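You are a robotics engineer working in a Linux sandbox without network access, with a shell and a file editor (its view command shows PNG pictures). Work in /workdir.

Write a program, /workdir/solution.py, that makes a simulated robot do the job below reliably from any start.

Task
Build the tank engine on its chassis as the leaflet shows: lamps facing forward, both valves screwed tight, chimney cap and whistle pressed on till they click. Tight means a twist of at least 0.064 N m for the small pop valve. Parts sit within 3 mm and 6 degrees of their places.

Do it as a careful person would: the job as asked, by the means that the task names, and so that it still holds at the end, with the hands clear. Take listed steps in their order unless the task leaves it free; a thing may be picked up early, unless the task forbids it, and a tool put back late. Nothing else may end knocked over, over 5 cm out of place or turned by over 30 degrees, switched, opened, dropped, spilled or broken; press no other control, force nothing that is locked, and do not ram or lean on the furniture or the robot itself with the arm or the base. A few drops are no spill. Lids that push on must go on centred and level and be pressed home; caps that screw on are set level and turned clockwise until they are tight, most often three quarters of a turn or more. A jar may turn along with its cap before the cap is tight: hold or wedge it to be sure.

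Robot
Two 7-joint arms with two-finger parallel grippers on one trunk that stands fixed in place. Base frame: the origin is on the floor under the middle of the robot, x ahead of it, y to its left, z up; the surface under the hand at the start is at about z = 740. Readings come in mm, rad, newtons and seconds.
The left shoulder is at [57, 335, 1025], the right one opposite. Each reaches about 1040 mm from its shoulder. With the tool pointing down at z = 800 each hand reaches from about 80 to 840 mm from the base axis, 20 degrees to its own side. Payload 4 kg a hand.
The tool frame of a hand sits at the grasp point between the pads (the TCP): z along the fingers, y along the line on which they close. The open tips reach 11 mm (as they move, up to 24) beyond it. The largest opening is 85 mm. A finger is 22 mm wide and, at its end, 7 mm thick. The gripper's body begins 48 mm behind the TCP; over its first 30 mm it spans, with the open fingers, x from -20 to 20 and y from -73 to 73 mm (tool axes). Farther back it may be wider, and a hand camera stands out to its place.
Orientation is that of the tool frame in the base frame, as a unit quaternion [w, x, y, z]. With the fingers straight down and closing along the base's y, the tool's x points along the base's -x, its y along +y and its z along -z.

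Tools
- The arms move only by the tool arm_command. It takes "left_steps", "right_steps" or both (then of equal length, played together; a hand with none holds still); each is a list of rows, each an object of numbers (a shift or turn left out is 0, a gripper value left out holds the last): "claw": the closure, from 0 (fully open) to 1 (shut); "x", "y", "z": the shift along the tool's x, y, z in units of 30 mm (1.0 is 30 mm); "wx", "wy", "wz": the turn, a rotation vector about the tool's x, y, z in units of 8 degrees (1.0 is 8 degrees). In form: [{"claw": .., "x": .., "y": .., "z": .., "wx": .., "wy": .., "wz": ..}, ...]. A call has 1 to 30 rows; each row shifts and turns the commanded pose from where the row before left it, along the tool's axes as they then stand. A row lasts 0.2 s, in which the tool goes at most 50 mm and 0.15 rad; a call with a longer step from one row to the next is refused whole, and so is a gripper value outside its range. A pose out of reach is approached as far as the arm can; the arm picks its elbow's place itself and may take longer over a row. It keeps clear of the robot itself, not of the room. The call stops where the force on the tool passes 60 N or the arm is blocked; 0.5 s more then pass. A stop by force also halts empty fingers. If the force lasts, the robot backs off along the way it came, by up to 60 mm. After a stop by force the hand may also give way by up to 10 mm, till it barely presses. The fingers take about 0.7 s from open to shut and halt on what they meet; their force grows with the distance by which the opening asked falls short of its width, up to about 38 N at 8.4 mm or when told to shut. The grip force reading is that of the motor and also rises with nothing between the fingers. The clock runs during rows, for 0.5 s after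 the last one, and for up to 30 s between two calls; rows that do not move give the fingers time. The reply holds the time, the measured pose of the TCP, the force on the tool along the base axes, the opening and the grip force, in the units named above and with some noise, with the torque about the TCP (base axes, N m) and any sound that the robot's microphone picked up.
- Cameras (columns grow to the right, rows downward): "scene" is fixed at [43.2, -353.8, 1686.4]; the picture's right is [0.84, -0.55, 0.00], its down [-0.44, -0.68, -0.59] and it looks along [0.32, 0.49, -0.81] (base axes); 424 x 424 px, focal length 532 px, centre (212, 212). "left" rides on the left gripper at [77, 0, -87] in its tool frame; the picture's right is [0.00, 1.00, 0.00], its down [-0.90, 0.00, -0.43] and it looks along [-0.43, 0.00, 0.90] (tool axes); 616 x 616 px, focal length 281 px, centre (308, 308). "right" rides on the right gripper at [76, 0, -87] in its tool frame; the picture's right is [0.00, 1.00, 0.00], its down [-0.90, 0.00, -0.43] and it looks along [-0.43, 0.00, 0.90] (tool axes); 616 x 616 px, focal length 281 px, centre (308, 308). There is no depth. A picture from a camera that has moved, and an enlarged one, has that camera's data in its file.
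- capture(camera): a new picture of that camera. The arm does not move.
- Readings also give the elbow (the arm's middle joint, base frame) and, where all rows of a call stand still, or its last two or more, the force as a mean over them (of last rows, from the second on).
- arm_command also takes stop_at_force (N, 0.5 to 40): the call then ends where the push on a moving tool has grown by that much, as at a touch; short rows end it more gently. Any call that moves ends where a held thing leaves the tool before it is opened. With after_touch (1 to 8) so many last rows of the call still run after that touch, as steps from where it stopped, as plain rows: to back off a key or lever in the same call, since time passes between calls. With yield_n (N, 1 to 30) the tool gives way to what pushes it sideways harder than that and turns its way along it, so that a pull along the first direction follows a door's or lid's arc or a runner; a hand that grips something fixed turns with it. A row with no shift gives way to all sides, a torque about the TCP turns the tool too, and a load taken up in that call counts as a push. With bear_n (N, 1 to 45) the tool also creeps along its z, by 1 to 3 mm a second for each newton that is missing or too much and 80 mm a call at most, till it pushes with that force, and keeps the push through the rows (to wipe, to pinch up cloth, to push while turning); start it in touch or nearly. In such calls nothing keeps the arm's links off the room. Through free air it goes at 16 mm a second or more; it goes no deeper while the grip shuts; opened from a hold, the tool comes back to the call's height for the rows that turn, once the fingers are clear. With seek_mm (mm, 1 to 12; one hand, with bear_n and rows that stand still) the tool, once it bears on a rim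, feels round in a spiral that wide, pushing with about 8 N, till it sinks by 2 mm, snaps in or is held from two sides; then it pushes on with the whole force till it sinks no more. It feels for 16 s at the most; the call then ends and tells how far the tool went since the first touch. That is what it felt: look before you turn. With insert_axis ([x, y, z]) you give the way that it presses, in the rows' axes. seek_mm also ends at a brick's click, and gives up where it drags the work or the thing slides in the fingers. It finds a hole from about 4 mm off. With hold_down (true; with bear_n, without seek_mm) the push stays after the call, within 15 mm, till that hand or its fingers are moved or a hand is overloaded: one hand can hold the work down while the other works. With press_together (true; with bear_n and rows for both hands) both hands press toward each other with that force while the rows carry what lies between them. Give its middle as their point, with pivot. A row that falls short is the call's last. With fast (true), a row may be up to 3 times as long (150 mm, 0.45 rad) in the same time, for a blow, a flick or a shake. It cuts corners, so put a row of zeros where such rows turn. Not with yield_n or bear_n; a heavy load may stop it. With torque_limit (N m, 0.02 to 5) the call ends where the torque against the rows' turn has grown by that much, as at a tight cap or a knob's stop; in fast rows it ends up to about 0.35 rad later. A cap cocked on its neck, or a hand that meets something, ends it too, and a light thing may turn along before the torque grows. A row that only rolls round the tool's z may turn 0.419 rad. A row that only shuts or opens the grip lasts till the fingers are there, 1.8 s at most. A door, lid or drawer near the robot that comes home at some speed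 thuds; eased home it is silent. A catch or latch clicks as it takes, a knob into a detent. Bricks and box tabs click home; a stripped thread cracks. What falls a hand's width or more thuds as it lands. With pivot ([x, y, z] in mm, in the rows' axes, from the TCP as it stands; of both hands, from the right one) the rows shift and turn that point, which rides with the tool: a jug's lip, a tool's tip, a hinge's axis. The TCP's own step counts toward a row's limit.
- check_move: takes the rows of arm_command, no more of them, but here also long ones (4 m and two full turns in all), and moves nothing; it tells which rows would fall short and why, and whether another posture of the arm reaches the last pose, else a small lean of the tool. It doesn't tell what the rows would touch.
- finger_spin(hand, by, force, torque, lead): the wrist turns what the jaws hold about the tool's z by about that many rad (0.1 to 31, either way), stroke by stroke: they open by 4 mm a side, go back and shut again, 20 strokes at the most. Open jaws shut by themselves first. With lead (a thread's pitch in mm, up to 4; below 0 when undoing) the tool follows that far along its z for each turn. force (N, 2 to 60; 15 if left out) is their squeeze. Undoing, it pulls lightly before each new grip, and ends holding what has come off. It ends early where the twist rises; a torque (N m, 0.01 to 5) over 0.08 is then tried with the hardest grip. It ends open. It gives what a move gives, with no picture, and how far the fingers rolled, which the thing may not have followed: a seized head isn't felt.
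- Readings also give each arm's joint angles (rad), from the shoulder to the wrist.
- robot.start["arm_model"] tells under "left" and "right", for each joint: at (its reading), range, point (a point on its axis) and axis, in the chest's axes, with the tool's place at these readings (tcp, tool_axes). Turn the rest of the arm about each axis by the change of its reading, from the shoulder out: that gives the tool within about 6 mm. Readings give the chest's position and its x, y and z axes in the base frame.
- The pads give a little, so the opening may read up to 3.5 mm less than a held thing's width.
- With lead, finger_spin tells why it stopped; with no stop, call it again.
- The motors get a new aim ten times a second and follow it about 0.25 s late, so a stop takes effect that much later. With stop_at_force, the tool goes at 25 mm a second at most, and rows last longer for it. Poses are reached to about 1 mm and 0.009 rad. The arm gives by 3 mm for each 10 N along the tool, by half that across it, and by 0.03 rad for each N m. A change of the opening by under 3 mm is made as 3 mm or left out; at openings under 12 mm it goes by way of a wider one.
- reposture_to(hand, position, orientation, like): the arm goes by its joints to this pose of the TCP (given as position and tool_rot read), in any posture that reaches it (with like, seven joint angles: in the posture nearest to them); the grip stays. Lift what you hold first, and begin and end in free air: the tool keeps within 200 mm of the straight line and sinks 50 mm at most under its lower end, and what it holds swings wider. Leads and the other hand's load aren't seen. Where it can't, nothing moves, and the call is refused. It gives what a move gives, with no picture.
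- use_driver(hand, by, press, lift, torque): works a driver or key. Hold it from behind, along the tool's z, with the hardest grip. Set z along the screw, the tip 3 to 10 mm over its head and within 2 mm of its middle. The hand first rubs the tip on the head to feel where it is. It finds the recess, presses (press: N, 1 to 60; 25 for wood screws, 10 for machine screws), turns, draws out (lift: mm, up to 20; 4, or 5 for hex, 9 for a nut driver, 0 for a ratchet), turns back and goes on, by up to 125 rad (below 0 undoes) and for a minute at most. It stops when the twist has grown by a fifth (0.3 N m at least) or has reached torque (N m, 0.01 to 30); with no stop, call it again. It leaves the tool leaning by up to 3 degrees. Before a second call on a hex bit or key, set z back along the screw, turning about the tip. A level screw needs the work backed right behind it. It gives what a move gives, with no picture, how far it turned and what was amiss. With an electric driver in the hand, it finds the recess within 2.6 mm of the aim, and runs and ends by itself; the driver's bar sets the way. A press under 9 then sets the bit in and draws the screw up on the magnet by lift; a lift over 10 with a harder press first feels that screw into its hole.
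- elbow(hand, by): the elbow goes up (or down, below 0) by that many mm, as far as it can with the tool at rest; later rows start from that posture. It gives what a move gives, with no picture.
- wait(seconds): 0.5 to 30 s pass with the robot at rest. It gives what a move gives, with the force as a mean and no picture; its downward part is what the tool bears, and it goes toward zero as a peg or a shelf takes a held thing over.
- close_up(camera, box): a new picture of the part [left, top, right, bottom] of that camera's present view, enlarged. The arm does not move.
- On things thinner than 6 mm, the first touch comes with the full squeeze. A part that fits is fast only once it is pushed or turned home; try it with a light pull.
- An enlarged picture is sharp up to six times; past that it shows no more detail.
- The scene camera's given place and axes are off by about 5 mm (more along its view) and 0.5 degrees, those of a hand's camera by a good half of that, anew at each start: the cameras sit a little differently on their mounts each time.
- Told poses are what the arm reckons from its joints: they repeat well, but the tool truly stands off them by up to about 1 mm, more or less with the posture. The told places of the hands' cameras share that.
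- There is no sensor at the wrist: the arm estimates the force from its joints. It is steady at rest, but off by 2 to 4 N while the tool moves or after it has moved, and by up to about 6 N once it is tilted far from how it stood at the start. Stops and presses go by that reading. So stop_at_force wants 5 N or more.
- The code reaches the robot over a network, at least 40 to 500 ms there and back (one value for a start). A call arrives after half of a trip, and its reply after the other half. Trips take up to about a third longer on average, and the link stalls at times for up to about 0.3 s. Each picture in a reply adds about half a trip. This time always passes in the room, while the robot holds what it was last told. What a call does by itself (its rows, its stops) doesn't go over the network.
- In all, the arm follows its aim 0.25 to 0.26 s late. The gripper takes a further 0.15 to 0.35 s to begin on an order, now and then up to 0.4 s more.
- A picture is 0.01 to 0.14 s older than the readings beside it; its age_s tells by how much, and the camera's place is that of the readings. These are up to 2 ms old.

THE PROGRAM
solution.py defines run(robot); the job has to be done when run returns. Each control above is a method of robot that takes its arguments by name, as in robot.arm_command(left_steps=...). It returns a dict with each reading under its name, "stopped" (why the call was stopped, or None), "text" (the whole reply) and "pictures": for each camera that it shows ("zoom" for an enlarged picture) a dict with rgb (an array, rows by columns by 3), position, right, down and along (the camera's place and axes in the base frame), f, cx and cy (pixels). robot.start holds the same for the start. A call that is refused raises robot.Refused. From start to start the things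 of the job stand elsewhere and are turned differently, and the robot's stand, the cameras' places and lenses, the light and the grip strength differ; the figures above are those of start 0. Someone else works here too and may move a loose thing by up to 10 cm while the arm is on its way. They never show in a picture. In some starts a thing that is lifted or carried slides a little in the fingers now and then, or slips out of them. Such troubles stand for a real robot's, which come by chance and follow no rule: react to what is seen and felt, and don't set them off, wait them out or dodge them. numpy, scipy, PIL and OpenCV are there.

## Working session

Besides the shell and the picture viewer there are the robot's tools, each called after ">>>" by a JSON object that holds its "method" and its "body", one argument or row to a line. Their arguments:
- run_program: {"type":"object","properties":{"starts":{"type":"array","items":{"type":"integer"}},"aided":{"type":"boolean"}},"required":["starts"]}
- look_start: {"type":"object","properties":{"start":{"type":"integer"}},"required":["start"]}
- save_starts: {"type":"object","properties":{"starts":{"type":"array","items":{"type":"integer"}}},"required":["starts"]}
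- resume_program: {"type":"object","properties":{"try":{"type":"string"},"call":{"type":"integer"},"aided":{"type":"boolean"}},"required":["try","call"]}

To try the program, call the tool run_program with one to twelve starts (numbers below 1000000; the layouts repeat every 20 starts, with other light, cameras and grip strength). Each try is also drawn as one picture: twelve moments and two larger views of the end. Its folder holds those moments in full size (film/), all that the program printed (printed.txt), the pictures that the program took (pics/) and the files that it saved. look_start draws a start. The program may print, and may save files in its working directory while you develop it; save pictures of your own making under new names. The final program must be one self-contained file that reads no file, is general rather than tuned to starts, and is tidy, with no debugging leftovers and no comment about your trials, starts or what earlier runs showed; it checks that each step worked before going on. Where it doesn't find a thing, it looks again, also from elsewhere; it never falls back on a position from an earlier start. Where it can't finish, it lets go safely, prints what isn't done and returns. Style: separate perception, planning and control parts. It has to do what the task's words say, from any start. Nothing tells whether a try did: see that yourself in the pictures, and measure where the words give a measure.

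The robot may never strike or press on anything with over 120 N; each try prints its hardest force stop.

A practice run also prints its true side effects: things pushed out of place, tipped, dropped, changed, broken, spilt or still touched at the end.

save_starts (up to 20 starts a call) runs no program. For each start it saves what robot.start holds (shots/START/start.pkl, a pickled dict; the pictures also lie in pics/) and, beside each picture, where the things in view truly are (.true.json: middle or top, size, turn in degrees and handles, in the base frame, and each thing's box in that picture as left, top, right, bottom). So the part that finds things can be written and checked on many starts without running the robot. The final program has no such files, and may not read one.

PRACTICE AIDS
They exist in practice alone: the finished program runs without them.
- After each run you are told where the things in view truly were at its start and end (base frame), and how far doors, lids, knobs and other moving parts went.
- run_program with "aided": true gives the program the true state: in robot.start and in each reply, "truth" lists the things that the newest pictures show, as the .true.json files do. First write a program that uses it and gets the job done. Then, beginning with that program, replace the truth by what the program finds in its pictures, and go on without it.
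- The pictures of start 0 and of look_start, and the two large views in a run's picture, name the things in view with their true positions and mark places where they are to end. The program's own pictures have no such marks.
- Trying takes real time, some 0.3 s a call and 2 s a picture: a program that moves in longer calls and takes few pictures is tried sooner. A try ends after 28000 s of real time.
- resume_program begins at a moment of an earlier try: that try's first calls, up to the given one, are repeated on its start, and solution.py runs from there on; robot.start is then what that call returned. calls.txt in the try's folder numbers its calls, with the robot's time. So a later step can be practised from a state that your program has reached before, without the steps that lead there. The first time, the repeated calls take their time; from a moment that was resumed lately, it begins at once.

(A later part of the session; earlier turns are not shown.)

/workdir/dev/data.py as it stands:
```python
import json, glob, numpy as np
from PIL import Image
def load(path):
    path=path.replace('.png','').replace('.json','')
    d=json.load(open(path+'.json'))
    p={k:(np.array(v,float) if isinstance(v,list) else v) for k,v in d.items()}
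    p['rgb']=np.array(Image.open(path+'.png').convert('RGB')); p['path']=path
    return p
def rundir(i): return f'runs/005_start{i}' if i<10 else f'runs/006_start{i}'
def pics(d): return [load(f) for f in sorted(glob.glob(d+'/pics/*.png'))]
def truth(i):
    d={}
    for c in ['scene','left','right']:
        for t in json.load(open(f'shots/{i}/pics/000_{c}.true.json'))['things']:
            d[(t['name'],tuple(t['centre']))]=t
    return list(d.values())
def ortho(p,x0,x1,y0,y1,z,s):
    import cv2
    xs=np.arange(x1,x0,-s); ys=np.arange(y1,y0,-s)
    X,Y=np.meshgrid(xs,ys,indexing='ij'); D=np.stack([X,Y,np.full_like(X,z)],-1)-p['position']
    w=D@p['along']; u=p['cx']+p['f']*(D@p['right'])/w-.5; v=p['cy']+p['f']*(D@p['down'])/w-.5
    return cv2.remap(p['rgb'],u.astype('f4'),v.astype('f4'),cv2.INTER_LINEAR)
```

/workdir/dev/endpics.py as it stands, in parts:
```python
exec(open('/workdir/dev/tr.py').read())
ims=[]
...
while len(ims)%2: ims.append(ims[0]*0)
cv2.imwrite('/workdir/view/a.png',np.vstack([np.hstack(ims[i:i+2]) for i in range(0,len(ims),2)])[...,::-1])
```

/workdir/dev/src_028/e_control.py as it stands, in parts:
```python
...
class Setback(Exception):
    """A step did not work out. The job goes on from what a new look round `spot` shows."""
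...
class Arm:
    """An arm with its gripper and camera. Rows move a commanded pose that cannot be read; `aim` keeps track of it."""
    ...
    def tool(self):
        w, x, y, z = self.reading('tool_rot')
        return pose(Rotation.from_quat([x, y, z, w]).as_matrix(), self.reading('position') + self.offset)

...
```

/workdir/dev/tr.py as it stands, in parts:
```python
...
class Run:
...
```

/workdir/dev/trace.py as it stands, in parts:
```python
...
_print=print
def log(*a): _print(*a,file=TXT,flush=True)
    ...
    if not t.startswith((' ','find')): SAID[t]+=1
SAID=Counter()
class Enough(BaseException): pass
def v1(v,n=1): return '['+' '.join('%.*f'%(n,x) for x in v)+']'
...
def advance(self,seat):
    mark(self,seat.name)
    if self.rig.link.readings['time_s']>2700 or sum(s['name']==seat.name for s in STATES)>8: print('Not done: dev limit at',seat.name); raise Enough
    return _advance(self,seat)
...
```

```bash
cd /workdir && cat src/c1_edges.py; sed -n 128,252p src/d_planning.py
```

```text
# ======================================================================================
# Perception
# ======================================================================================

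class View:
    """A picture with its camera. `mount` is the measured correction to the camera's told place.

    `tints` collects the colour of the board's wood in the pictures of one camera.
    """

    def __init__(self, picture, mount=None, blockers=(), tints=None):
        self.tints = [] if tints is None else tints
        self.rgb = np.ascontiguousarray(picture['rgb'][..., :3])
        self.f, self.centre = float(picture['f']), np.array([picture['cx'], picture['cy']], float)
        axes = np.array([picture['right'], picture['down'], picture['along']], float).T
        self.told = pose(Rotation.from_matrix(axes).as_matrix(), picture['position'])
        self.blockers = list(blockers)
        self.size = np.array(self.rgb.shape[1::-1])
        self.set_mount(np.eye(4) if mount is None else mount)

    def set_mount(self, mount):
        self.mount, self.pose = mount, self.told @ mount
        self.eye, self.axes = self.pose[:3, 3], self.pose[:3, :3]

    def project(self, points):
        """Pixels and depths of points."""
        local = (np.asarray(points, float) - self.eye) @ self.axes
        depth = np.maximum(local[..., 2], 1.0)
        return self.centre + self.f * local[..., :2] / depth[..., None], depth

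    def rays(self, pixels):
        flat = (np.asarray(pixels, float) - self.centre) / self.f
        return np.concatenate([flat, np.ones(flat.shape[:-1] + (1,))], -1) @ self.axes.T

    def on_level(self, pixels, z):
        rays = self.rays(pixels)
        return self.eye + rays * ((z - self.eye[2]) / np.minimum(rays[..., 2], -1e-3))[..., None]

    def within(self, pixels, margin=2):
        return ((pixels > margin) & (pixels < self.size - margin)).all(-1)

    def cast(self, mesh, T, rays):
        return mesh.cast(apply(inverse(T), self.eye), rays @ T[:3, :3])

    def hidden(self, points, others, slack=1.0):
        """Which points lie behind the fingers or behind one of the other (mesh, pose) pairs."""
        rays = points - self.eye
        limit = 1 - slack / np.linalg.norm(rays, axis=1)
        hidden = np.zeros(len(points), bool)
        for mesh, T in itertools.chain(self.blockers, others):
            hidden |= self.cast(mesh, T, rays)[0] < limit
        return hidden

    @lru_cache(maxsize=16)
    def smoothed(self, level):
        """The logarithm of the colours, blurred over 2 ** (level / 2) pixels."""
        return cv2.GaussianBlur(np.log(self.rgb.astype(np.float32) + 25), (0, 0), 2 ** (level / 2))


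def sample(image, pixels):
    """Image values at an (n, m, 2) array of pixel positions."""
    grid = (pixels - 0.5).astype(np.float32)
    return cv2.remap(image, grid[..., 0], grid[..., 1], cv2.INTER_LINEAR, borderMode=cv2.BORDER_REPLICATE)


Edges = namedtuple('Edges', 'view points pixels normals scale outline edge along offsets strengths')


def expected_edges(view, mesh, T, others=(), count=260):
    """Points on the edges of a mesh that the view should show, with their image normals."""
    eye = apply(inverse(T), view.eye)
    first, second = mesh.facing(eye)[mesh.sides].T
    rough = (mesh.colours[mesh.sides] == ROUGH).T
    shown = np.flatnonzero(((first != second) | (first & second & mesh.sharp)) & ~(rough[0] & rough[1]))
    ends, depths = view.project(apply(T, mesh.ends[shown]))
    lengths = np.linalg.norm(ends[:, 1] - ends[:, 0], axis=1) * (depths.min(1) > 20)
    total = np.concatenate([[0], np.cumsum(np.minimum(lengths, 2000))])
    marks = np.arange(0.5, min(count * 8, total[-1] / 2)) * max(total[-1] / (count * 8), 2)
    index = np.minimum(np.searchsorted(total, marks) - 1, len(shown) - 1)
    along = (marks - total[index]) / np.maximum(total[index + 1] - total[index], 1e-9)
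    edge = shown[index]
    points = mesh.ends[edge, 0] + along[:, None] * (mesh.ends[edge, 1] - mesh.ends[edge, 0])
    pixels, depths = view.project(apply(T, points))
    keep = np.flatnonzero(view.within(pixels, 4))
    keep = keep[::max(1, round(len(keep) / (2 * count)))]
    if len(keep):
        keep = keep[~view.hidden(apply(T, points[keep]), [(mesh, T)], 0.4)]
    if len(keep):
        keep = keep[~view.hidden(apply(T, points[keep]), others, 2.0)]
    tangents = unit(ends[index[keep], 1] - ends[index[keep], 0])
    normals = np.stack([tangents[:, 1], -tangents[:, 0]], 1)
    outline = (first != second)[edge[keep]]
    return Edges(view, points[keep], pixels[keep], normals, view.f / depths[keep], outline, edge[keep], along[keep],
                 None, None)


def measured_edges(edges, reach):
    """Looks to both sides of each expected point, `reach` mm far, for the three best changes of colour."""
    step = max(reach * float(np.median(edges.scale)) / 12, 0.6)
    ticks = np.arange(-14, 15) * step
    line = edges.pixels[:, None] + ticks[None, :, None] * edges.normals[:, None]
    tangents = edges.normals[:, None, ::-1] * [-1, 1]
    image = edges.view.smoothed(round(2 * math.log2(max(0.7, 0.7 * step))))
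    profile = sum(sample(image, line + tangents * k * max(step, 1.5)) for k in (-1, 0, 1)) / 3
    change = profile[:, 2:] - profile[:, :-2]
    grey = change.mean(2, keepdims=True)
    slope = np.linalg.norm(grey + 2 * (change - grey), axis=2)
    before, here, after = slope[:, :-2], slope[:, 1:-1], slope[:, 2:]
    peaks = np.where((here > before) & (here >= after), here, 0)
    offsets = ticks[2:-2] + step * 0.5 * (before - after) / np.minimum(before - 2 * here + after, -1e-6)
    best = np.argsort(-peaks, 1)[:, :3]
    peaks, offsets = np.take_along_axis(peaks, best, 1), np.take_along_axis(offsets, best, 1)
    strengths = peaks ** 2 / (peaks ** 2 + 0.08 ** 2) * np.sqrt(peaks / np.maximum(peaks[:, :1], 1e-6))
    return edges._replace(offsets=np.where(peaks > 0, offsets, 1e3), strengths=strengths)


def edge_errors(edges, T, spread):
    """How far each point is from the edge that it is taken to belong to (mm), with weight and gradient."""
    view, points = edges.view, apply(T, edges.points)
    pixels, depths = view.project(points)
    gone = ((pixels - edges.pixels) * edges.normals).sum(1)
    errors = (edges.offsets - gone[:, None]) / edges.scale[:, None]
    spread = np.maximum(spread, 0.7 / edges.scale)[:, None]
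    odds = edges.strengths * np.exp(-0.5 * np.minimum((errors / spread) ** 2, 50))
    shares = odds / (odds.sum(1, keepdims=True) + 0.2)
    weights = shares.sum(1)
    lean = ((pixels - view.centre) * edges.normals).sum(1) / view.f
    gradient = np.column_stack([edges.normals, -lean]) @ view.axes.T * (view.f / depths / edges.scale)[:, None]
    support = odds.max(1)
    return (shares * errors).sum(1) / np.maximum(weights, 1e-9), weights, gradient, points, support


Fit = namedtuple('Fit', 'pose support shown')


def looseness(T, shifts, turns, axes=np.eye(3), pivot=None):
    """The information matrix of a pose that is known to so many mm along, and degrees about, the given axes."""
    lever = np.zeros(3) if pivot is None else pivot - T[:3, 3]
    change = np.block([[axes.T, axes.T @ np.cross(np.eye(3), lever).T], [np.zeros((3, 3)), axes.T]])
    sigmas = np.concatenate([np.broadcast_to(shifts, 3), np.radians(np.broadcast_to(turns, 3))])
    return change.T @ np.diag(sigmas ** -2.0) @ change


def fit(mesh, start, views, known, others=(), reaches=(4, 2, 1), mount=None):
    """The pose near `start` at which the edges of a mesh lie on those in the views.

    `known` tells how well the start is known. With `mount`, the camera's mount is found as well and
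    set in the views. The result tells what share of the edges was found, and on how many points.
    """
    T, supports = start, []
    for reach in reaches:
        expected = [expected_edges(view, mesh, T, others) for view in views]
        found = [measured_edges(edges, reach) for edges in expected if len(edges.points) >= 8]
        for spread in np.geomspace(0.6 * reach, 0.22 * reach, 5):
            normal, right, supports = np.zeros((12, 12)), np.zeros(12), []
            normal[:6, :6], right[:6] = known, -known @ difference(T, start)
            normal[6:, 6:] = looseness(np.eye(4), (3, 3, 6), 0.4) * (1e12 if mount is None else 1)
            right[6:] = 0 if mount is None else -normal[6:, 6:] @ difference(mount, np.eye(4))
            for edges in found:
                errors, weights, gradient, points, support = edge_errors(edges, T, spread)
                axes = edges.view.told[:3, :3]
                slopes = np.hstack([gradient, np.cross(points - T[:3, 3], gradient),
                                    -gradient @ axes, -np.cross(points - edges.view.eye, gradient) @ axes])
                weights = weights * 40 / max(len(errors), 150) / np.maximum(max(0.3, spread), 0.7 / edges.scale) ** 2
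                normal += slopes.T @ (slopes * weights[:, None])
                right += slopes.T @ (weights * errors)
                supports.append(support)
            step = np.linalg.solve(normal, right)
            T = nudged(T, step[:6])
            if mount is not None:
                mount = nudged(mount, step[6:])
                for view in views:
                    view.set_mount(mount)
    supports = np.concatenate(supports + [[]])
    return Fit(T, float(supports.sum() / max(len(supports), 1)), len(supports))


def cloud(bodies, centre, overhangs=True):
    """Points on the bodies round a centre, closer together near it. What lies under an overhang counts as taken."""
    points = [np.zeros((0, 3))]
    for mesh, T in bodies:
        for spacing, low, high in [(2.0, 0, 55), (5.0, 55, 330)]:
            if np.linalg.norm(apply(T, mesh.middle) - centre) < mesh.radius + high and (mesh.radius < 230 or low):
                spots, faces = mesh.surface(spacing)
                spots = apply(T, spots[mesh.normals[faces] @ T[2, :3] > -0.9])
                distance = np.linalg.norm(spots - centre, axis=1)
                points.append(spots[(distance < high) & ((distance >= low) | (mesh.radius >= 230))])
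    points = np.concatenate(points)
    if overhangs and len(points):
        cells = np.floor(points[:, :2] / 3).astype(int) @ [1, 4096]
        order = np.argsort(-points[:, 2])
        tops = points[order[np.unique(cells[order], return_index=True)[1]]]
        points = np.concatenate([points] + [tops - Z * drop for drop in (15, 30, 45, 62, 80)])
    return points[points[:, 2] > centre[2] - 70].astype(np.float32)


class Scene:
    """What stands where."""

    def __init__(self):
        self.board = self.chassis = None
        self.things = []
        self.refused = []       # (side, tool pose) that turned out to be out of reach

    def bodies(self, *without):
        return [thing.body for thing in self.things if thing not in without]

    def known(self, *without):
        return [thing for thing in [self.board] + self.things if thing and not thing.lost and thing not in without]

    def loose(self, kind):
        return [thing for thing in self.known() if thing.kind is kind and thing.seat is None]

    def missing(self):
        kinds = [thing.kind for thing in self.known()]
        return [kind for kind in (CHASSIS,) + LOOSE_KINDS for _ in range(kind.count - kinds.count(kind))]

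    def note(self, found):
        """Takes in a thing that has been found. It stands for the nearest lost one of its kind, if there is any."""
        lost = [thing for thing in self.things if thing.kind is found.kind and thing.lost]
        thing = min(lost, key=lambda thing: np.linalg.norm(thing.middle - found.middle), default=found)
        self.things += [] if lost else [found]
        self.shift(thing, found.pose)
        thing.lost = False
        for seat in LEAFLET:
            if seat.kind is thing.kind and self.holder(seat.on) and not self.holder(seat.name) \
                    and any(is_at(seat.kind, thing.pose, shift(z=up) @ self.place_of(seat)) for up in (0, seat.drop)):
                self.put(thing, seat)

    def put(self, thing, seat):
        """Notes a part on its seat. One that is the same from both ends counts as facing forward, for what goes on it."""
        place = self.place_of(seat)
        thing.pose = place if thing.kind.folds else nearest_match(thing.kind, thing.pose, place)
        thing.seat, thing.fast = seat, seat.joint == 'loose'

    def seated_on(self, thing):
        return [other for other in self.things if other.seat and self.holder(other.seat.on) is thing]

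    def lose(self, thing):
        """Notes that a thing is not where it was thought to be, and with it whatever was put on it."""
        for other in self.seated_on(thing) if thing is not self.chassis else ():
            self.lose(other)
        thing.lost, thing.fallen, thing.seat, thing.fast = True, thing.fallen or bool(thing.seat), None, False

    def shift(self, thing, T):
        """Gives a thing a new pose; what is seated on it goes along."""
        change, thing.pose = T @ inverse(thing.pose), T
        for other in self.seated_on(thing):
            self.shift(other, change @ other.pose)

    def holder(self, name):
        """The thing that has been put on the seat of this name."""
        return self.chassis if name == 'chassis' else next((t for t in self.things if t.seat and t.seat.name == name), None)

    def place_of(self, seat):
        return self.holder(seat.on).pose @ shift(*seat.at)

    def inset(self, points):
        """How far points lie inside the board's outline."""
        if self.board is None:
            return np.full(points.shape[:-1], np.inf)
        local = (points[..., :2] - self.board.pose[:2, 3]) @ self.board.pose[:2, :2]
        return (BOARD.mesh.high[:2] - abs(local)).min(-1)

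    def ground(self, points):
        return np.where(self.inset(points) > 0, BOARD_TOP, TABLE_TOP)

    def rim(self):
        """Points along the board's upper edge."""
        corners = apply(self.board.pose, rectangle(*BOARD.mesh.high))
        return np.concatenate([np.linspace(a, b, 400) for a, b in zip(corners, np.roll(corners, 1, 0))])

    def heights(self, *without, margin=0):
        return HeightMap(self, self.bodies(*without), margin)

    def wary_heights(self, *without):
        """The heights with room for each loose thing to have been moved."""
        heights = self.heights(*without, margin=8)
        loose = [thing for kind in LOOSE_KINDS for thing in self.loose(kind) if thing not in without]
        for thing in loose:
            near = np.linalg.norm(heights.spots() - thing.middle[:2], axis=-1) < thing.kind.mesh.radius + STRAY
            heights.cells[near] = np.maximum(heights.cells[near], apply(thing.pose, thing.kind.mesh.corners)[:, 2].max())
        return heights


class HeightMap:
    """The height of whatever stands at or near each spot. Well off the board there are other people's things."""
    CELL, CORNER, SHAPE = 4.0, np.array([-200.0, -900.0]), (330, 480)

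    def __init__(self, scene, bodies, margin):
        spots = self.spots()
        if scene.board is None:
            self.cells = np.full(self.SHAPE, TABLE_TOP + 200, np.float32)
        else:
            beyond = abs(spots[..., 1] - scene.board.pose[1, 3]) - BOARD.mesh.high[1]
            self.cells = (scene.ground(spots) + np.where(beyond > 75, 80, 0)).astype(np.float32)
        for mesh, T in bodies:
            points = apply(T, mesh.surface(4.0)[0])
            np.maximum.at(self.cells, self.index(points), points[:, 2])
        size = 2 * round(margin / self.CELL) + 3
```

```bash
cd /workdir && for f in runs/02[2-8]_*/trace.txt; do grep -B3 -E "slipped out" $f | grep -E "left the tool|slipped" | sed "s|^|$(dirname $f | cut -c6-) |" | cut -c1-200; done
```

```text
025_start0    #115 arm_ l n16  t210 [373.3 464.3 911.5] F [0 0 1] q[-0.9 0.3 -0.7 2.0 0.3 0.9 1.7] g 16.3 0.1 row 8: the held thing left the tool {'heard': 'thud'}
025_start0 ** right side tank: the side tank slipped out of the fingers
026_start7    #454 arm_ l n18  t1029 [570.0 523.4 900.2] F [-1 2 2] q[-0.2 0.7 0.3 1.4 -0.2 1.1 -1.1] g 34.0 0.0 row 5: the held thing left the tool 
026_start7 ** bunker: the bunker slipped out of the fingers
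026_start7    #478 arm_ l n18  t1072 [566.6 523.9 899.4] F [0 1 -1] q[-0.2 0.7 0.4 1.4 -0.3 1.1 -1.0] g 34.0 0.0 row 5: the held thing left the tool 
026_start7 ** bunker: the bunker slipped out of the fingers
027_start30    #191 arm_ r n5 stop=8.0 t310 [382.9 132.7 953.5] F [-0 -2 1] q g 5.1 0.0 row 3: the held thing left the tool {'heard': 'thud'}
027_start30 ** rear valve: the valve slipped out of the fingers
027_start30    #525 arm_ l n16  t1126 [373.0 -162.5 880.8] F [-0 1 -0] q[0.8 0.8 -0.4 1.2 0.3 1.2 0.3] g 18.3 0.1 row 7: the held thing left the tool 
027_start30 ** dome cover: the dome cover slipped out of the fingers
027_start34    #366 arm_ l n23  t894 [410.6 138.6 908.1] F [-3 -1 0] q[0.2 0.4 -0.6 2.0 0.7 0.8 1.6] g 18.8 0.1 row 6: the held thing left the tool 
027_start34 ** dome cover: the dome cover slipped out of the fingers
027_start34    #505 arm_ l n18  t1162 [668.8 524.7 909.6] F [-2 -0 -3] q[-0.2 0.9 0.3 0.9 -0.3 1.4 -1.1] g 34.4 0.2 row 6: the held thing left the tool 
027_start34 ** bunker: the bunker slipped out of the fingers
027_start34    #571 arm_ l n20  t1272 [662.5 393.5 948.9] F [-1 0 -1] q[-0.3 0.8 -0.4 1.0 0.3 1.4 1.4] g 46.0 0.0 row 7: the held thing left the tool 
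027_start34 ** cab: the cab slipped out of the fingers
028_start22    #165 arm_ r n13  t236 [395.7 -35.7 894.2] F [0 -1 0] q[0.6 0.5 -0.1 1.7 0.1 0.9 0.3] g 48.5 0.1 row 6: the held thing left the tool 
028_start22 ** smokebox: the smokebox slipped out of the fingers
028_start23    #281 arm_ l n17  t568 [599.5 54.4 823.9] F [1 -0 0] q[0.4 0.9 -0.2 1.2 0.2 1.1 -0.6] g 21.2 0.1 row 6: the held thing left the tool 
028_start23 ** front valve: the valve slipped out of the fingers
028_start50    #362 arm_ l n16  t773 [369.8 -64.0 947.8] F [1 -0 -0] q[0.5 0.6 -0.7 1.4 0.4 1.2 0.2] g 18.9 0.1 row 11: the held thing left the tool {'heard': 'thud'}
028_start50 ** dome cover: the dome cover slipped out of the fingers
028_start55    #259 arm_ l n30  t550 [318.9 81.7 865.8] F [2 -1 -0] q[0.0 0.6 -1.1 2.0 0.7 0.9 1.5] g 20.5 0.1 row 5: the held thing left the tool 
028_start55 ** front valve: the valve slipped out of the fingers
028_start55    #524 arm_ l n18  t1102 [430.7 380.0 923.4] F [-1 1 -1] q[-0.0 0.3 0.1 1.9 -0.0 0.9 -0.1] g 10.4 0.0 row 16: the held thing left the tool 
028_start55 ** coal: the coal slipped out of the fingers
```

```bash
cd /workdir && cat dev/tr.py; cat dev/build.py; cat dev/t.sh; cat dev/sum.sh; df -h /workdir | tail -1; du -sh runs
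```

```text
exec(open('/workdir/dev/lib.py').read())
KINDS={k.name:k for k in LOOSE_KINDS+(CHASSIS,BOARD,CARD)}
def load_scene(d,s=None):
    s=s or Scene(); seats={x.name:x for x in LEAFLET}
    s.things=[Thing(KINDS[n],T,seats.get(x),*(r[:3]+[0]+r[3:] if len(r)==4 else r)) for n,T,x,*r in d['things']]; s.board=None if d['board'] is None else Thing(BOARD,d['board'])
    s.chassis=next((t for t in s.things if t.kind is CHASSIS),None); s.refused=list(d['refused']); return s
class Run:
    def __init__(s,name):
        s.dir=name if os.path.isdir(name) else sorted(glob.glob('/workdir/runs/%s*'%name))[0]; s.__dict__.update(pickle.load(open(s.dir+'/trace.pkl','rb')))
        s.files=sorted(glob.glob(s.dir+'/pics/*.png'),key=lambda f:int(os.path.basename(f).split('_')[0])); s.files=s.files[len(s.files)-len(s.views):]; s.tints={'left':[],'right':[]}
        for st in s.states[-1:]: s.tints={k:list(a[5]) for k,a in st['arms'].items()}
    def view(s,i,mount=None):
        d=s.views[i]; p=load(s.files[i]); p['position']=p['position']+d.get('offset',0); v=View(p,d['mount'] if mount is None else mount,[(finger_mesh(round(d['gap'])),d['tool'])],s.tints[d['side']]); v.side=d['side']; v.tool=d['tool']; v.call=i; return v
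    def find(s,k):
        f=s.finds[k]; return load_scene(f['scene']),[s.view(i,m) for i,m in zip(f['views'],f['mounts'])],[KINDS[n] for n in f['wanted']],f['zone'],f['tumbled']
    def show(s,k,size=400,crop=1.5,j=0,**kw):
        l=s.log[k]; return draw(s.view(l['views'][j]),[(KINDS[l['name']].mesh,l['pose'])],crop=crop,size=size,others=[(KINDS[n].mesh,T) for n,T in l['others']],**kw)
    def scene(s,k=-1): return load_scene(s.states[k]['scene'])
def desc(mv):
    d=lambda T:'yaw %.0f lean %.0f slant %.0f'%(yaw_of(swing(T[:3,2],-Z)@T@DOWN),angle_between(T[:3,2],-Z),angle_between(T[:3,:3]@(CAMERA_SPOT-20*Z),Z)); g=inverse(mv.thing.pose)@mv.take.tool
    return '%s %s cost %.0f w %.1f take[%.0f %s] leave[%.0f %s] tip %s to %s'%(mv.thing,mv.side,mv.cost,mv.width,mv.take.cost,d(mv.take.tool),mv.leave.cost,d(mv.leave.tool),apply(g,[0,0,finger_tip(mv.width)]).round(1),mv.target.centre.round())
"""python dev/build.py [tail files...] -> solution.py"""
import sys,glob
parts=[open(f).read() for f in sorted(glob.glob('/workdir/src/[a-z]*.py'))]
for f in sys.argv[1:]: parts.append('\n\n'+open(f).read())
open('/workdir/solution.py','w').write(''.join(parts))
compile(''.join(parts),'solution.py','exec')
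#!/bin/bash
# t.sh run fromcall tocall [grep-v pattern]
d=$(ls -d /workdir/runs/$1* | head -1)
awk -v a=$2 -v b=$3 '{ if (match($0,/^   #[0-9]+/)) c=substr($0,5,RLENGTH-4)+0; if (c>=a && c<=b) print }' $d/trace.txt | grep -v "${4:-zzzz}" | sed 's/ arm_ / /; s/ stop=8.0/ s/; s/  */ /g; s/-0\.0\b/0/g; s/\b0\.0\b/0/g' | cut -c1-190
# one-line digest per run
for d in "$@"; do echo "$(basename $d): $(grep '^\*\*' $d/trace.txt | sed 's/^\*\* *//' | python3 -c "
import sys,re
out=[];last=None
for l in sys.stdin:
    l=l.strip()
    m=re.match(r'PUT (.*) \[(.*)\]',l)
    if m:
        v=[float(x) for x in m[2].split()]
        if v[2]>(6.3 if 'valve' in m[1] else 3.5) or max(abs(v[0]),abs(v[1]))>1.5: out.append('PUT %s %s'%(m[1],v))
    elif l.startswith('SPIN'): out.append('S'+l[5]+l.split()[-1])
    elif l.startswith('LAGS'): out.append('L%d:%s'%(len(l.split('[')[1].split(']')[0].split()),l.split(']')[0].split()[-1]))
    elif l.startswith('PRESS'): out.append('P'+l[6]+'/'.join(l.split()[2:]))
    else: out.append(l[:130])
print('; '.join(out))")"; done
/dev/vda        252G  4.7G   77G   6% /
3.0G	runs
```

```bash
cd /workdir && cat > dev/drop.py <<'EOF'
# stress test: let go of parts in mid-carry (practice only, run aided)
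RND=[None]; DROPPED=Counter(); P_DROP=0.5
_send=Arm.send
def send(self,poses,gap=None,**options):
    if RND[0] is None: RND[0]=np.random.default_rng(int(abs(self.camera.told[:3,3].sum())*1e4)%100000+int(self.camera.f*1000))
    if self.load and not options and gap is None and len(poses)>=9 and not DROPPED[self.load.thing]:
        DROPPED[self.load.thing]+=1
        if RND[0].random()<P_DROP:
            k=int(RND[0].integers(4,len(poses)-1)); load=self.load
            _send(self,poses[:k]); self.load=None
            _send(self,poses[k:k+3],load.width+8)
            thing=load.thing; thing.pose,thing.lost,thing.fallen=self.tool@load.pose,True,True
            log('** DROP',thing.kind.name,v1(thing.middle,0))
            raise Setback(f'the {thing.kind.name} slipped out of the fingers',thing.middle)
    return _send(self,poses,gap,**options)
Arm.send=send
def print(*a,**k):
    log('**',*a); t=' '.join(map(str,a))
    if t.startswith(('Not done','The engine','Traceback')): _print('#%d'%CALLS[0],t[:60] if t[0]=='N' else t[-600:])
EOF
sed -i "s/>2700 or/>LIMIT[0] or/; s/^SAID=Counter()/SAID=Counter(); LIMIT=[2700]/" dev/trace.py; echo "LIMIT[0]=3400" >> dev/drop.py; python dev/build.py dev/trace.py dev/drop.py
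```

```text
(no output)
```

>>> {"method": "run_program", "body": {
  "starts": [100,101,102,103],
  "aided": true
}}

```text
start 100: the program ran to its end; ended at 2586 s after 1480 calls; force stops 0; side effects: none; picture: runs/029_start100/film.png
truly, at the start (base frame, mm): engine chassis middle [382.0, 237.0, 789.0], turned -92.0 degrees; side tank middle [318.0, 500.0, 772.0], turned -90.0 degrees; filler lid middle [281.0, 507.0, 755.0], turned 27.0 degrees; small sandbox middle [451.0, -75.0, 759.0], turned -178.0 degrees; engine headlamp middle [283.0, -10.0, 758.0], turned -73.0 degrees; side tank middle [378.0, 500.0, 772.0], turned -90.0 degrees; filler lid middle [261.0, 438.0, 755.0], turned -39.0 degrees; small sandbox middle [427.0, -2.0, 759.0], turned 169.0 degrees; engine headlamp middle [277.0, 148.0, 758.0], turned -118.0 degrees; smokebox middle [269.0, 65.0, 792.0], turned 84.0 degrees; engine boiler middle [505.0, 206.0, 795.0], turned -90.0 degrees; chimney middle [320.0, -12.0, 767.0], turned -54.0 degrees; brass dome cover middle [540.0, -31.0, 763.0], turned 34.0 degrees; coal bunker middle [520.0, 525.0, 774.0], turned 0.0 degrees; coal load middle [442.0, 512.0, 758.0], turned 0.0 degrees; engine cab middle [521.0, 378.0, 793.0], turned 0.0 degrees
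truly, at the end (base frame, mm): engine chassis middle [383.0, 238.0, 789.0], turned -92.0 degrees; side tank middle [341.0, 240.0, 845.0], turned -92.0 degrees; filler lid middle [422.0, 193.0, 868.0], turned -9.0 degrees; small sandbox middle [550.0, -85.0, 759.0], turned 178.0 degrees; engine headlamp middle [419.0, 75.0, 831.0], turned -93.0 degrees; side tank middle [425.0, 237.0, 845.0], turned -92.0 degrees; filler lid middle [339.0, 196.0, 868.0], turned -111.0 degrees; small sandbox middle [423.0, 120.0, 832.0], turned -92.0 degrees; engine headlamp middle [335.0, 78.0, 831.0], turned -93.0 degrees; smokebox middle [378.0, 113.0, 865.0], turned -92.0 degrees; engine boiler middle [382.0, 219.0, 868.0], turned -92.0 degrees; chimney middle [379.0, 113.0, 916.0], turned -100.0 degrees; brass dome cover middle [381.0, 194.0, 910.0], turned 55.0 degrees; coal bunker middle [388.0, 383.0, 847.0], turned -92.0 degrees; coal load middle [388.0, 383.0, 874.0], turned -92.0 degrees; engine cab middle [386.0, 332.0, 866.0], turned 88.0 degrees
#1478 Not done: dev limit at right sandbox

start 101: the program ran to its end; ended at 1700 s after 679 calls; force stops 0; side effects: none; picture: runs/029_start101/film.png
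truly, at the start (base frame, mm): engine chassis middle [465.0, 200.0, 789.0], turned -90.0 degrees; side tank middle [418.0, 500.0, 772.0], turned -90.0 degrees; filler lid middle [364.0, 530.0, 755.0], turned -90.0 degrees; small sandbox middle [450.0, -60.0, 759.0], turned -87.0 degrees; engine headlamp middle [380.0, 96.0, 758.0], turned 128.0 degrees; side tank middle [478.0, 500.0, 772.0], turned -90.0 degrees; filler lid middle [375.0, 451.0, 755.0], turned -137.0 degrees; small sandbox middle [415.0, -100.0, 759.0], turned -90.0 degrees; engine headlamp middle [371.0, 42.0, 758.0], turned -47.0 degrees; smokebox middle [579.0, -58.0, 792.0], turned 100.0 degrees; engine boiler middle [605.0, 206.0, 795.0], turned -90.0 degrees; chimney middle [473.0, -16.0, 767.0], turned -27.0 degrees; brass dome cover middle [564.0, 8.0, 763.0], turned -48.0 degrees; coal bunker middle [620.0, 525.0, 774.0], turned 0.0 degrees; coal load middle [524.0, 504.0, 758.0], turned -1.0 degrees; engine cab middle [621.0, 378.0, 793.0], turned 0.0 degrees
truly, at the end (base frame, mm): engine chassis middle [465.0, 200.0, 789.0], turned -90.0 degrees; side tank middle [423.0, 200.0, 845.0], turned -90.0 degrees; filler lid middle [550.0, 161.0, 755.0], turned -66.0 degrees; small sandbox middle [450.0, -60.0, 759.0], turned -87.0 degrees; engine headlamp middle [380.0, 96.0, 758.0], turned 128.0 degrees; side tank middle [507.0, 200.0, 845.0], turned -90.0 degrees; filler lid middle [507.0, 156.0, 868.0], turned -153.0 degrees; small sandbox middle [406.0, -104.0, 759.0], turned -124.0 degrees; engine headlamp middle [371.0, 42.0, 758.0], turned -47.0 degrees; smokebox middle [465.0, 75.0, 865.0], turned -90.0 degrees; engine boiler middle [465.0, 181.0, 868.0], turned -90.0 degrees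; chimney middle [473.0, -16.0, 767.0], turned -27.0 degrees; brass dome cover middle [564.0, 8.0, 763.0], turned -48.0 degrees; coal bunker middle [620.0, 525.0, 774.0], turned 0.0 degrees; coal load middle [524.0, 504.0, 758.0], turned -1.0 degrees; engine cab middle [621.0, 378.0, 793.0], turned 0.0 degrees
#677 Not done: dev limit at left filler lid

start 102: the program ran to its end; ended at 719 s after 317 calls; force stops 0; side effects: none; picture: runs/029_start102/film.png
truly, at the start (base frame, mm): engine chassis middle [365.0, 200.0, 789.0], turned -90.0 degrees; side tank middle [318.0, 500.0, 772.0], turned -90.0 degrees; filler lid middle [270.0, 525.0, 755.0], turned -128.0 degrees; small sandbox middle [279.0, -38.0, 759.0], turned -168.0 degrees; engine headlamp middle [261.0, 6.0, 758.0], turned 10.0 degrees; side tank middle [409.0, 418.0, 772.0], turned -4.0 degrees; filler lid middle [277.0, 482.0, 755.0], turned 75.0 degrees; small sandbox middle [336.0, -114.0, 759.0], turned -101.0 degrees; engine headlamp middle [392.0, -101.0, 758.0], turned -95.0 degrees; smokebox middle [398.0, -36.0, 792.0], turned -117.0 degrees; engine boiler middle [505.0, 206.0, 795.0], turned -90.0 degrees; chimney middle [263.0, 88.0, 767.0], turned 130.0 degrees; brass dome cover middle [539.0, -122.0, 763.0], turned 146.0 degrees; coal bunker middle [529.0, 517.0, 774.0], turned -154.0 degrees; coal load middle [442.0, 512.0, 758.0], turned 0.0 degrees; engine cab middle [521.0, 378.0, 793.0], turned 0.0 degrees
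truly, at the end (base frame, mm): engine chassis middle [365.0, 200.0, 789.0], turned -90.0 degrees; side tank middle [314.0, 445.0, 768.0], turned -87.0 degrees; filler lid middle [274.0, 559.0, 755.0], turned -93.0 degrees; small sandbox middle [279.0, -38.0, 759.0], turned -168.0 degrees; engine headlamp middle [261.0, 6.0, 758.0], turned 10.0 degrees; side tank middle [473.0, 387.0, 762.0], turned -93.0 degrees; filler lid middle [494.0, -58.0, 755.0], turned 5.0 degrees; small sandbox middle [336.0, -114.0, 759.0], turned -101.0 degrees; engine headlamp middle [392.0, -101.0, 758.0], turned -95.0 degrees; smokebox middle [398.0, -36.0, 792.0], turned -117.0 degrees; engine boiler middle [505.0, 206.0, 795.0], turned -90.0 degrees; chimney middle [263.0, 88.0, 767.0], turned 130.0 degrees; brass dome cover middle [539.0, -122.0, 763.0], turned 146.0 degrees; coal bunker middle [529.0, 517.0, 774.0], turned -154.0 degrees; coal load middle [415.0, 520.0, 758.0], turned -45.0 degrees; engine cab middle [523.0, 378.0, 793.0], turned 0.0 degrees
#315 Not done: dev limit at left side tank

start 103: the program ran to its end; ended at 422 s after 227 calls; force stops 0; side effects: none; picture: runs/029_start103/film.png
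truly, at the start (base frame, mm): engine chassis middle [465.0, 250.0, 789.0], turned -90.0 degrees; side tank middle [418.0, 550.0, 772.0], turned -90.0 degrees; filler lid middle [549.0, 497.0, 755.0], turned -134.0 degrees; small sandbox middle [376.0, 169.0, 759.0], turned -63.0 degrees; engine headlamp middle [558.0, 45.0, 758.0], turned -23.0 degrees; side tank middle [478.0, 550.0, 772.0], turned -90.0 degrees; filler lid middle [360.0, 484.0, 755.0], turned -147.0 degrees; small sandbox middle [414.0, 26.0, 759.0], turned 124.0 degrees; engine headlamp middle [628.0, -4.0, 758.0], turned 27.0 degrees; smokebox middle [570.0, -4.0, 792.0], turned -90.0 degrees; engine boiler middle [612.0, 256.0, 795.0], turned -69.0 degrees; chimney middle [412.0, -25.0, 767.0], turned 170.0 degrees; brass dome cover middle [508.0, -51.0, 763.0], turned -26.0 degrees; coal bunker middle [620.0, 575.0, 774.0], turned 0.0 degrees; coal load middle [545.0, 580.0, 758.0], turned 167.0 degrees; engine cab middle [621.0, 428.0, 793.0], turned 0.0 degrees
truly, at the end (base frame, mm): engine chassis middle [465.0, 250.0, 789.0], turned -90.0 degrees; side tank middle [386.0, 433.0, 768.0], turned -121.0 degrees; filler lid middle [549.0, 497.0, 755.0], turned -134.0 degrees; small sandbox middle [376.0, 169.0, 759.0], turned -63.0 degrees; engine headlamp middle [558.0, 45.0, 758.0], turned -23.0 degrees; side tank middle [507.0, 250.0, 845.0], turned -90.0 degrees; filler lid middle [436.0, 591.0, 755.0], turned -128.0 degrees; small sandbox middle [414.0, 26.0, 759.0], turned 124.0 degrees; engine headlamp middle [628.0, -4.0, 758.0], turned 27.0 degrees; smokebox middle [570.0, -4.0, 792.0], turned -90.0 degrees; engine boiler middle [612.0, 256.0, 795.0], turned -69.0 degrees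; chimney middle [412.0, -25.0, 767.0], turned 170.0 degrees; brass dome cover middle [508.0, -51.0, 763.0], turned -26.0 degrees; coal bunker middle [620.0, 575.0, 774.0], turned 0.0 degrees; coal load middle [545.0, 580.0, 758.0], turned 167.0 degrees; engine cab middle [621.0, 428.0, 793.0], turned 0.0 degrees
#225 Not done: dev limit at right side tank
```

```bash
cd /workdir; for s in 103 102 101 100; do echo "=== $s"; grep -E '^\*\*|^  plan|^==' runs/029_start$s/trace.txt | grep -v -E 'PUT|SPIN|LAGS|PRESS' | cut -c1-210 | tail -48; done
```

```text
=== 103
== [0] left side tank  call 78
  plan side tank left cost 4 w 26.0 take[2 p4.0 yaw 90 lean 0] leave[1 p4.0 yaw 90 lean 0] tip [-0.0 0.0 25.0] to [507 250 846] 4.5s
== [1] right side tank  call 101
  plan side tank left cost 5 w 26.0 take[3 p4.0 yaw 90 lean 0] leave[1 p4.0 yaw 90 lean 0] tip [0.0 0.0 32.0] to [423 250 845] 0.1s
** DROP side tank [421 378 880]
** right side tank: the side tank slipped out of the fingers
== [2] right side tank  call 125
  plan filler lid left cost 14 w 18.0 take[3 p4.0 yaw 175 lean 15] leave[2 p4.0 yaw -150 lean 15] tip [5.4 -3.1 5.5] to [454 610 755] 10.7s
** DROP filler lid [451 611 819]
** right side tank: the filler lid slipped out of the fingers
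== [3] right side tank  call 154
** right side tank: no grip is free for the right side tank
== [4] right side tank  call 167
** right side tank: no grip is free for the right side tank
== [5] right side tank  call 181
** right side tank: no grip is free for the right side tank
== [6] right side tank  call 190
** right side tank: no grip is free for the right side tank
== [7] right side tank  call 203
** right side tank: no grip is free for the right side tank
== [8] right side tank  call 212
** right side tank: no grip is free for the right side tank
== [9] right side tank  call 225
** Not done: dev limit at right side tank
=== 102
** find[1] views [11, 22] of 21 NOT ['chimney', 'lamp'] leads [('lamp', '[262 6 762]', 0.77), ('chimney', '[262 88 767]', 0.77), ('lamp', '[262 6 762]', 0.77)] 48s
== [0] left side tank  call 106
  plan side tank left cost 10 w 26.0 take[3 p4.0 yaw -90 lean 15] leave[4 p4.0 yaw -90 lean 15] tip [5.6 0.0 30.6] to [406 200 845] 4.3s
** DROP side tank [364 342 879]
** left side tank: the side tank slipped out of the fingers
== [1] left side tank  call 137
  plan side tank left cost 16 w 26.0 take[4 p4.0 yaw -86 lean 21] leave[4 p4.0 yaw -90 lean 15] tip [-10.5 0.0 27.9] to [406 200 845] 0.3s
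** left side tank: the side tank is not where it was
== [2] left side tank  call 161
  plan side tank left cost 20 w 26.0 take[4 p4.0 yaw 177 lean 15] leave[3 p4.0 yaw 90 lean 15] tip [20.3 0.0 32.9] to [406 200 845] 0.3s
** DROP side tank [404 321 884]
** left side tank: the side tank slipped out of the fingers
** find[6] views [40, 42] of 2 NOT ['cab', 'side tank'] leads [('cab', '[522 380 794]', 0.71), ('cab', '[522 380 795]', 0.7), ('side tank', '[516 303 896]', 0.57)] 44s
** find[7] views [43, 45] of 1 NOT ['cab'] leads [('cab', '[523 378 793]', 0.68), ('cab', '[523 378 793]', 0.68)] 17s
== [3] left side tank  call 204
  plan coal left cost 7 w 20.0 take[3 p4.0 yaw -90 lean 15] leave[2 p4.0 yaw -135 lean 15] tip [0.0 -5.2 11.9] to [414 518 758] 4.3s
** DROP coal [428 514 826]
** left side tank: the coal slipped out of the fingers
== [4] left side tank  call 229
  plan filler lid left cost 32 w 18.0 take[21 p4.0 yaw -169 lean 15] leave[2 p4.0 yaw 120 lean 15] tip [0.0 6.3 5.5] to [494 -58 755] 3.6s
== [5] left side tank  call 250
  plan coal left cost 6 w 20.0 take[3 p4.0 yaw -104 lean 15] leave[2 p4.0 yaw -135 lean 15] tip [0.0 0.8 9.6] to [414 518 758] 2.8s
== [6] left side tank  call 274
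  plan filler lid left cost 14 w 18.0 take[3 p4.0 yaw -170 lean 15] leave[2 p4.0 yaw -135 lean 15] tip [3.1 -5.4 5.5] to [274 558 755] 2.9s
== [7] left side tank  call 296
** left side tank: no grip is free for the left side tank
** find[10] views [63, 65] of 1 NOT ['side tank'] leads [('side tank', '[467 387 762]', 0.75), ('side tank', '[473 384 754]', 0.73), ('side tank', '[474 386 762]', 0.73)] 23s
== [8] left side tank  call 315
** Not done: dev limit at left side tank
=== 101
== [10] front valve  call 364
  plan valve left cost 75 w 16.2 take[19 p2.5 yaw -145 lean 45] leave[24 p4.0 yaw 60 lean 45] tip [-3.0 -0.0 12.7] to [464 202 917] 2.6s
** front valve: the fingers did not close on the valve
== [11] front valve  call 390
  plan valve right cost 78 w 16.2 take[28 p2.5 yaw 35 lean 15] leave[23 p4.0 yaw -165 lean 75] tip [2.8 -0.0 19.0] to [464 202 917] 3.0s
** front valve: the valve lies otherwise than it seemed
== [12] front valve  call 397
  plan valve right cost 72 w 16.2 take[22 p2.5 yaw 33 lean 15] leave[23 p4.0 yaw -165 lean 75] tip [2.8 -0.0 19.0] to [464 202 917] 2.1s
** DROP valve [488 89 937]
** front valve: the valve slipped out of the fingers
== [13] front valve  call 424
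  plan valve right cost 79 w 16.2 take[24 p4.0 yaw 129 lean 2] leave[42 p4.0 yaw -165 lean 90] tip [4.5 -0.0 19.6] to [464 202 917] 5.9s
** The front valve is not on its seat.
== [14] front valve  call 484
  plan valve left cost 22 w 16.2 take[4 p4.0 yaw -160 lean 0] leave[8 p4.0 yaw 45 lean 0] tip [4.5 -0.0 14.0] to [602 -78 756] 3.9s
== [15] front valve  call 510
  plan valve right cost 53 w 16.2 take[5 p4.0 yaw -135 lean 0] leave[43 p4.0 yaw -165 lean 90] tip [6.0 0.0 19.6] to [464 203 917] 1.6s
== [16] front valve  call 534
== [17] left filler lid  call 563
  plan filler lid left cost 23 w 18.0 take[11 p4.0 yaw -148 lean 0] leave[7 p4.0 yaw -180 lean 0] tip [0.0 0.0 3.0] to [506 156 868] 1.3s
** DROP filler lid [507 156 906]
** left filler lid: the filler lid slipped out of the fingers
== [18] left filler lid  call 587
  plan filler lid left cost 27 w 18.0 take[16 p4.0 yaw -175 lean 0] leave[7 p4.0 yaw -180 lean 0] tip [0.0 -0.0 3.0] to [506 156 868] 7.9s
** DROP filler lid [508 156 911]
** left filler lid: the filler lid slipped out of the fingers
** find[11] views [121, 123] of 1 NOT ['filler lid'] leads [] 7s
== [19] left filler lid  call 611
** left filler lid: no grip is free for the left filler lid
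** find[12] views [124, 125] of 1 NOT ['filler lid'] leads [] 5s
== [20] left filler lid  call 617
** left filler lid: no grip is free for the left filler lid
** find[13] views [126, 128] of 1 NOT ['filler lid'] leads [] 8s
== [21] left filler lid  call 626
** left filler lid: no grip is free for the left filler lid
** find[14] views [129, 131] of 1 NOT ['filler lid'] leads [] 9s
== [22] left filler lid  call 640
** left filler lid: no grip is free for the left filler lid
** find[15] views [132, 133] of 1 NOT ['filler lid'] leads [] 6s
== [23] left filler lid  call 646
** left filler lid: no grip is free for the left filler lid
** find[16] views [134, 136] of 1 NOT ['filler lid'] leads [('filler lid', '[464 155 920]', 0.44)] 11s
** find[17] views [137, 139] of 1 NOT ['filler lid'] leads [] 6s
== [24] left filler lid  call 668
** left filler lid: no grip is free for the left filler lid
** find[18] views [140, 142] of 1 NOT ['filler lid'] leads [] 7s
== [25] left filler lid  call 677
** Not done: dev limit at left filler lid
=== 100
== [21] roof  call 580
  plan roof left cost 11 w 22.0 take[3 p4.0 yaw 80 lean 17] leave[4 p4.0 yaw -92 lean 15] tip [1.4 -0.0 21.9] to [386 330 917] 0.1s
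== [22] whistle  call 604
  plan whistle right cost 84 w 12.6 take[29 p2.5 yaw 101 lean 0] leave[33 p4.0 yaw -152 lean 90] tip [4.5 -0.0 26.4] to [385 310 935] 3.2s
== [23] whistle  call 629
== [24] left lamp  call 648
  plan lamp left cost 8 w 14.0 take[3 p4.0 yaw 107 lean 15] leave[4 p4.0 yaw 88 lean 15] tip [3.8 -0.0 12.6] to [418 73 834] 1.7s
** DROP lamp [419 74 911]
** left lamp: the lamp slipped out of the fingers
== [25] left lamp  call 673
  plan lamp right cost 8 w 14.0 take[2 p4.0 yaw -90 lean 15] leave[4 p4.0 yaw -92 lean 15] tip [3.8 -0.0 12.6] to [418 73 834] 0.7s
== [26] right lamp  call 699
  plan lamp right cost 22 w 14.0 take[13 p2.5 yaw -118 lean 15] leave[2 p4.0 yaw -92 lean 15] tip [6.8 -0.0 12.8] to [334 76 834] 0.9s
== [27] left sandbox  call 724
  plan sandbox left cost 10 w 24.0 take[2 p4.0 yaw 93 lean 15] leave[5 p4.0 yaw 178 lean 15] tip [0.0 -7.7 6.4] to [421 121 833] 5.2s
** DROP sandbox [426 83 905]
** left sandbox: the sandbox slipped out of the fingers
== [28] left sandbox  call 751
  plan sandbox left cost 9 w 24.0 take[1 p4.0 yaw 94 lean 4] leave[5 p4.0 yaw -2 lean 15] tip [0.0 6.2 11.5] to [421 121 833] 4.2s
** left sandbox: the sandbox lies otherwise than it seemed
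== [29] left sandbox  call 757
  plan sandbox left cost 10 w 24.0 take[3 p4.0 yaw 79 lean 15] leave[5 p4.0 yaw 178 lean 15] tip [-0.0 7.7 6.4] to [421 121 833] 4.4s
== [30] right sandbox  call 780
  plan sandbox right cost 13 w 24.0 take[3 p4.0 yaw -89 lean 15] leave[5 p4.0 yaw -2 lean 15] tip [0.0 8.8 10.8] to [333 124 833] 2.1s
** right sandbox: the right sandbox does not go into its place
== [31] right sandbox  call 882
  plan sandbox right cost 11 w 24.0 take[3 p4.0 yaw -89 lean 15] leave[5 p4.0 yaw -2 lean 15] tip [-0.0 7.7 6.4] to [333 124 833] 1.9s
** right sandbox: the right sandbox does not go into its place
== [32] right sandbox  call 979
  plan sandbox right cost 11 w 24.0 take[3 p4.0 yaw -86 lean 14] leave[5 p4.0 yaw -2 lean 15] tip [0.0 7.7 6.4] to [333 124 833] 2.4s
** right sandbox: the right sandbox does not go into its place
== [33] right sandbox  call 1078
  plan sandbox right cost 11 w 24.0 take[3 p4.0 yaw -85 lean 15] leave[5 p4.0 yaw -2 lean 15] tip [0.0 8.3 8.8] to [333 124 833] 2.1s
** right sandbox: the right sandbox does not go into its place
== [34] right sandbox  call 1180
  plan sandbox right cost 11 w 24.0 take[4 p4.0 yaw -84 lean 15] leave[5 p4.0 yaw 178 lean 15] tip [0.0 -4.1 14.1] to [333 124 833] 2.0s
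** right sandbox: the sandbox lies otherwise than it seemed
== [35] right sandbox  call 1185
  plan sandbox right cost 31 w 24.0 take[18 p4.0 yaw -83 lean 60] leave[11 p4.0 yaw -2 lean 30] tip [-0.0 5.8 9.3] to [333 124 833] 0.1s
** right sandbox: the right sandbox does not go into its place
== [36] right sandbox  call 1280
  plan sandbox right cost 33 w 24.0 take[19 p4.0 yaw -83 lean 61] leave[11 p4.0 yaw -2 lean 30] tip [-0.0 8.0 8.0] to [334 124 833] 0.2s
** right sandbox: the right sandbox does not go into its place
== [37] right sandbox  call 1382
  plan sandbox right cost 34 w 24.0 take[20 p4.0 yaw -86 lean 61] leave[11 p4.0 yaw -2 lean 30] tip [-0.0 8.0 8.0] to [334 124 833] 0.1s
** right sandbox: the right sandbox does not go into its place
== [38] right sandbox  call 1478
** Not done: dev limit at right sandbox
```

```bash
cd /workdir && cat dev/lib.py | head -60; cat > /tmp/last.py <<'EOF'
import sys
exec(open('/workdir/dev/tr.py').read())
ims=[]
for a in sys.argv[1:]:
    name,idx=a.split(':'); r=Run(name)
    for i in idx.split(','):
        i=int(i); im=cv2.resize(cv2.imread(r.files[i]),(440,440),interpolation=cv2.INTER_AREA); cv2.putText(im,'%s %d'%(name[-8:],i%len(r.files)),(4,14),0,.5,(255,0,255),1); ims.append(im)
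while len(ims)%3: ims.append(ims[0]*0)
cv2.imwrite('/workdir/view/a.png',np.vstack([np.hstack(ims[i:i+3]) for i in range(0,len(ims),3)]))
EOF
cp /tmp/last.py dev/pics.py; python dev/pics.py 029_start103:-1,-2,-3 029_start102:-1,-2,-3 029_start101:-1,-2,-3
```

```text
import sys,pickle,os,glob,time; sys.path.insert(0,'/workdir/dev')
from data import *; from mont import mont
for _f in sorted(glob.glob('/workdir/src/[a-z]*.py')): exec(compile(open(_f).read(),_f,'exec'))
Kind.__repr__=lambda k:k.name; Thing.__repr__=lambda t:'%s%s'%(t.kind.name,t.middle.round())
np.set_printoptions(precision=2,suppress=True,linewidth=170)
def draw(view,bodies,crop=None,size=None,gain=1,others=None,rot=True):
    im=view.rgb.copy(); P=[]
    for i,(m,T) in enumerate(bodies):
        e=expected_edges(view,m,T,[b for j,b in enumerate(bodies) if j!=i] if others is None else others,count=400); P.append(e.pixels)
    P=np.concatenate(P+[np.zeros((0,2))]); size=size or im.shape[0]
    if crop and len(P): c=(P.min(0)+P.max(0))/2; h=(P.max(0)-P.min(0)).max()*.5*crop
    else: c=view.size/2; h=view.size[0]/2
    s=size/(2*h); M=np.array([[s,0,size/2-s*(c[0]-.5)-.5],[0,s,size/2-s*(c[1]-.5)-.5]])
    im=cv2.warpAffine(im,M,(size,size),flags=cv2.INTER_CUBIC if s>=1 else cv2.INTER_AREA)
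    if gain!=1: im=(255*(im/255.)**(1/gain)).astype('u1')
    for q in (P-c)*s+size/2:
        if 0<=q[0]<size and 0<=q[1]<size: im[int(q[1]),int(q[0])]=(255,0,255)
    return im[::-1,::-1].copy() if rot else im
CAM=pose(np.array([[0,1,0],[-.903,0,-.43],[-.43,0,.903]]).T,(76.5,0,-87))
def hviews(d,last=None,gap=85.):
    out=[]; cams={}
    for p in pics(d)[:last]:
        t=p['path'].split('_')[-1]
        if t!='zoom': cams[t]=p['position']
        hand=min(cams,key=lambda c:np.linalg.norm(cams[c]-p['position']))
        if hand=='scene': continue
        v=View(p); v.blockers=[(finger_mesh(gap),v.told@inverse(CAM))]; v.hand=hand; v.zoom=t=='zoom'; v.path=p['path']; out.append(v)
    return out
def up(x,y,yaw,z=749): return shift(x,y,z)@turn(Z,yaw)
```

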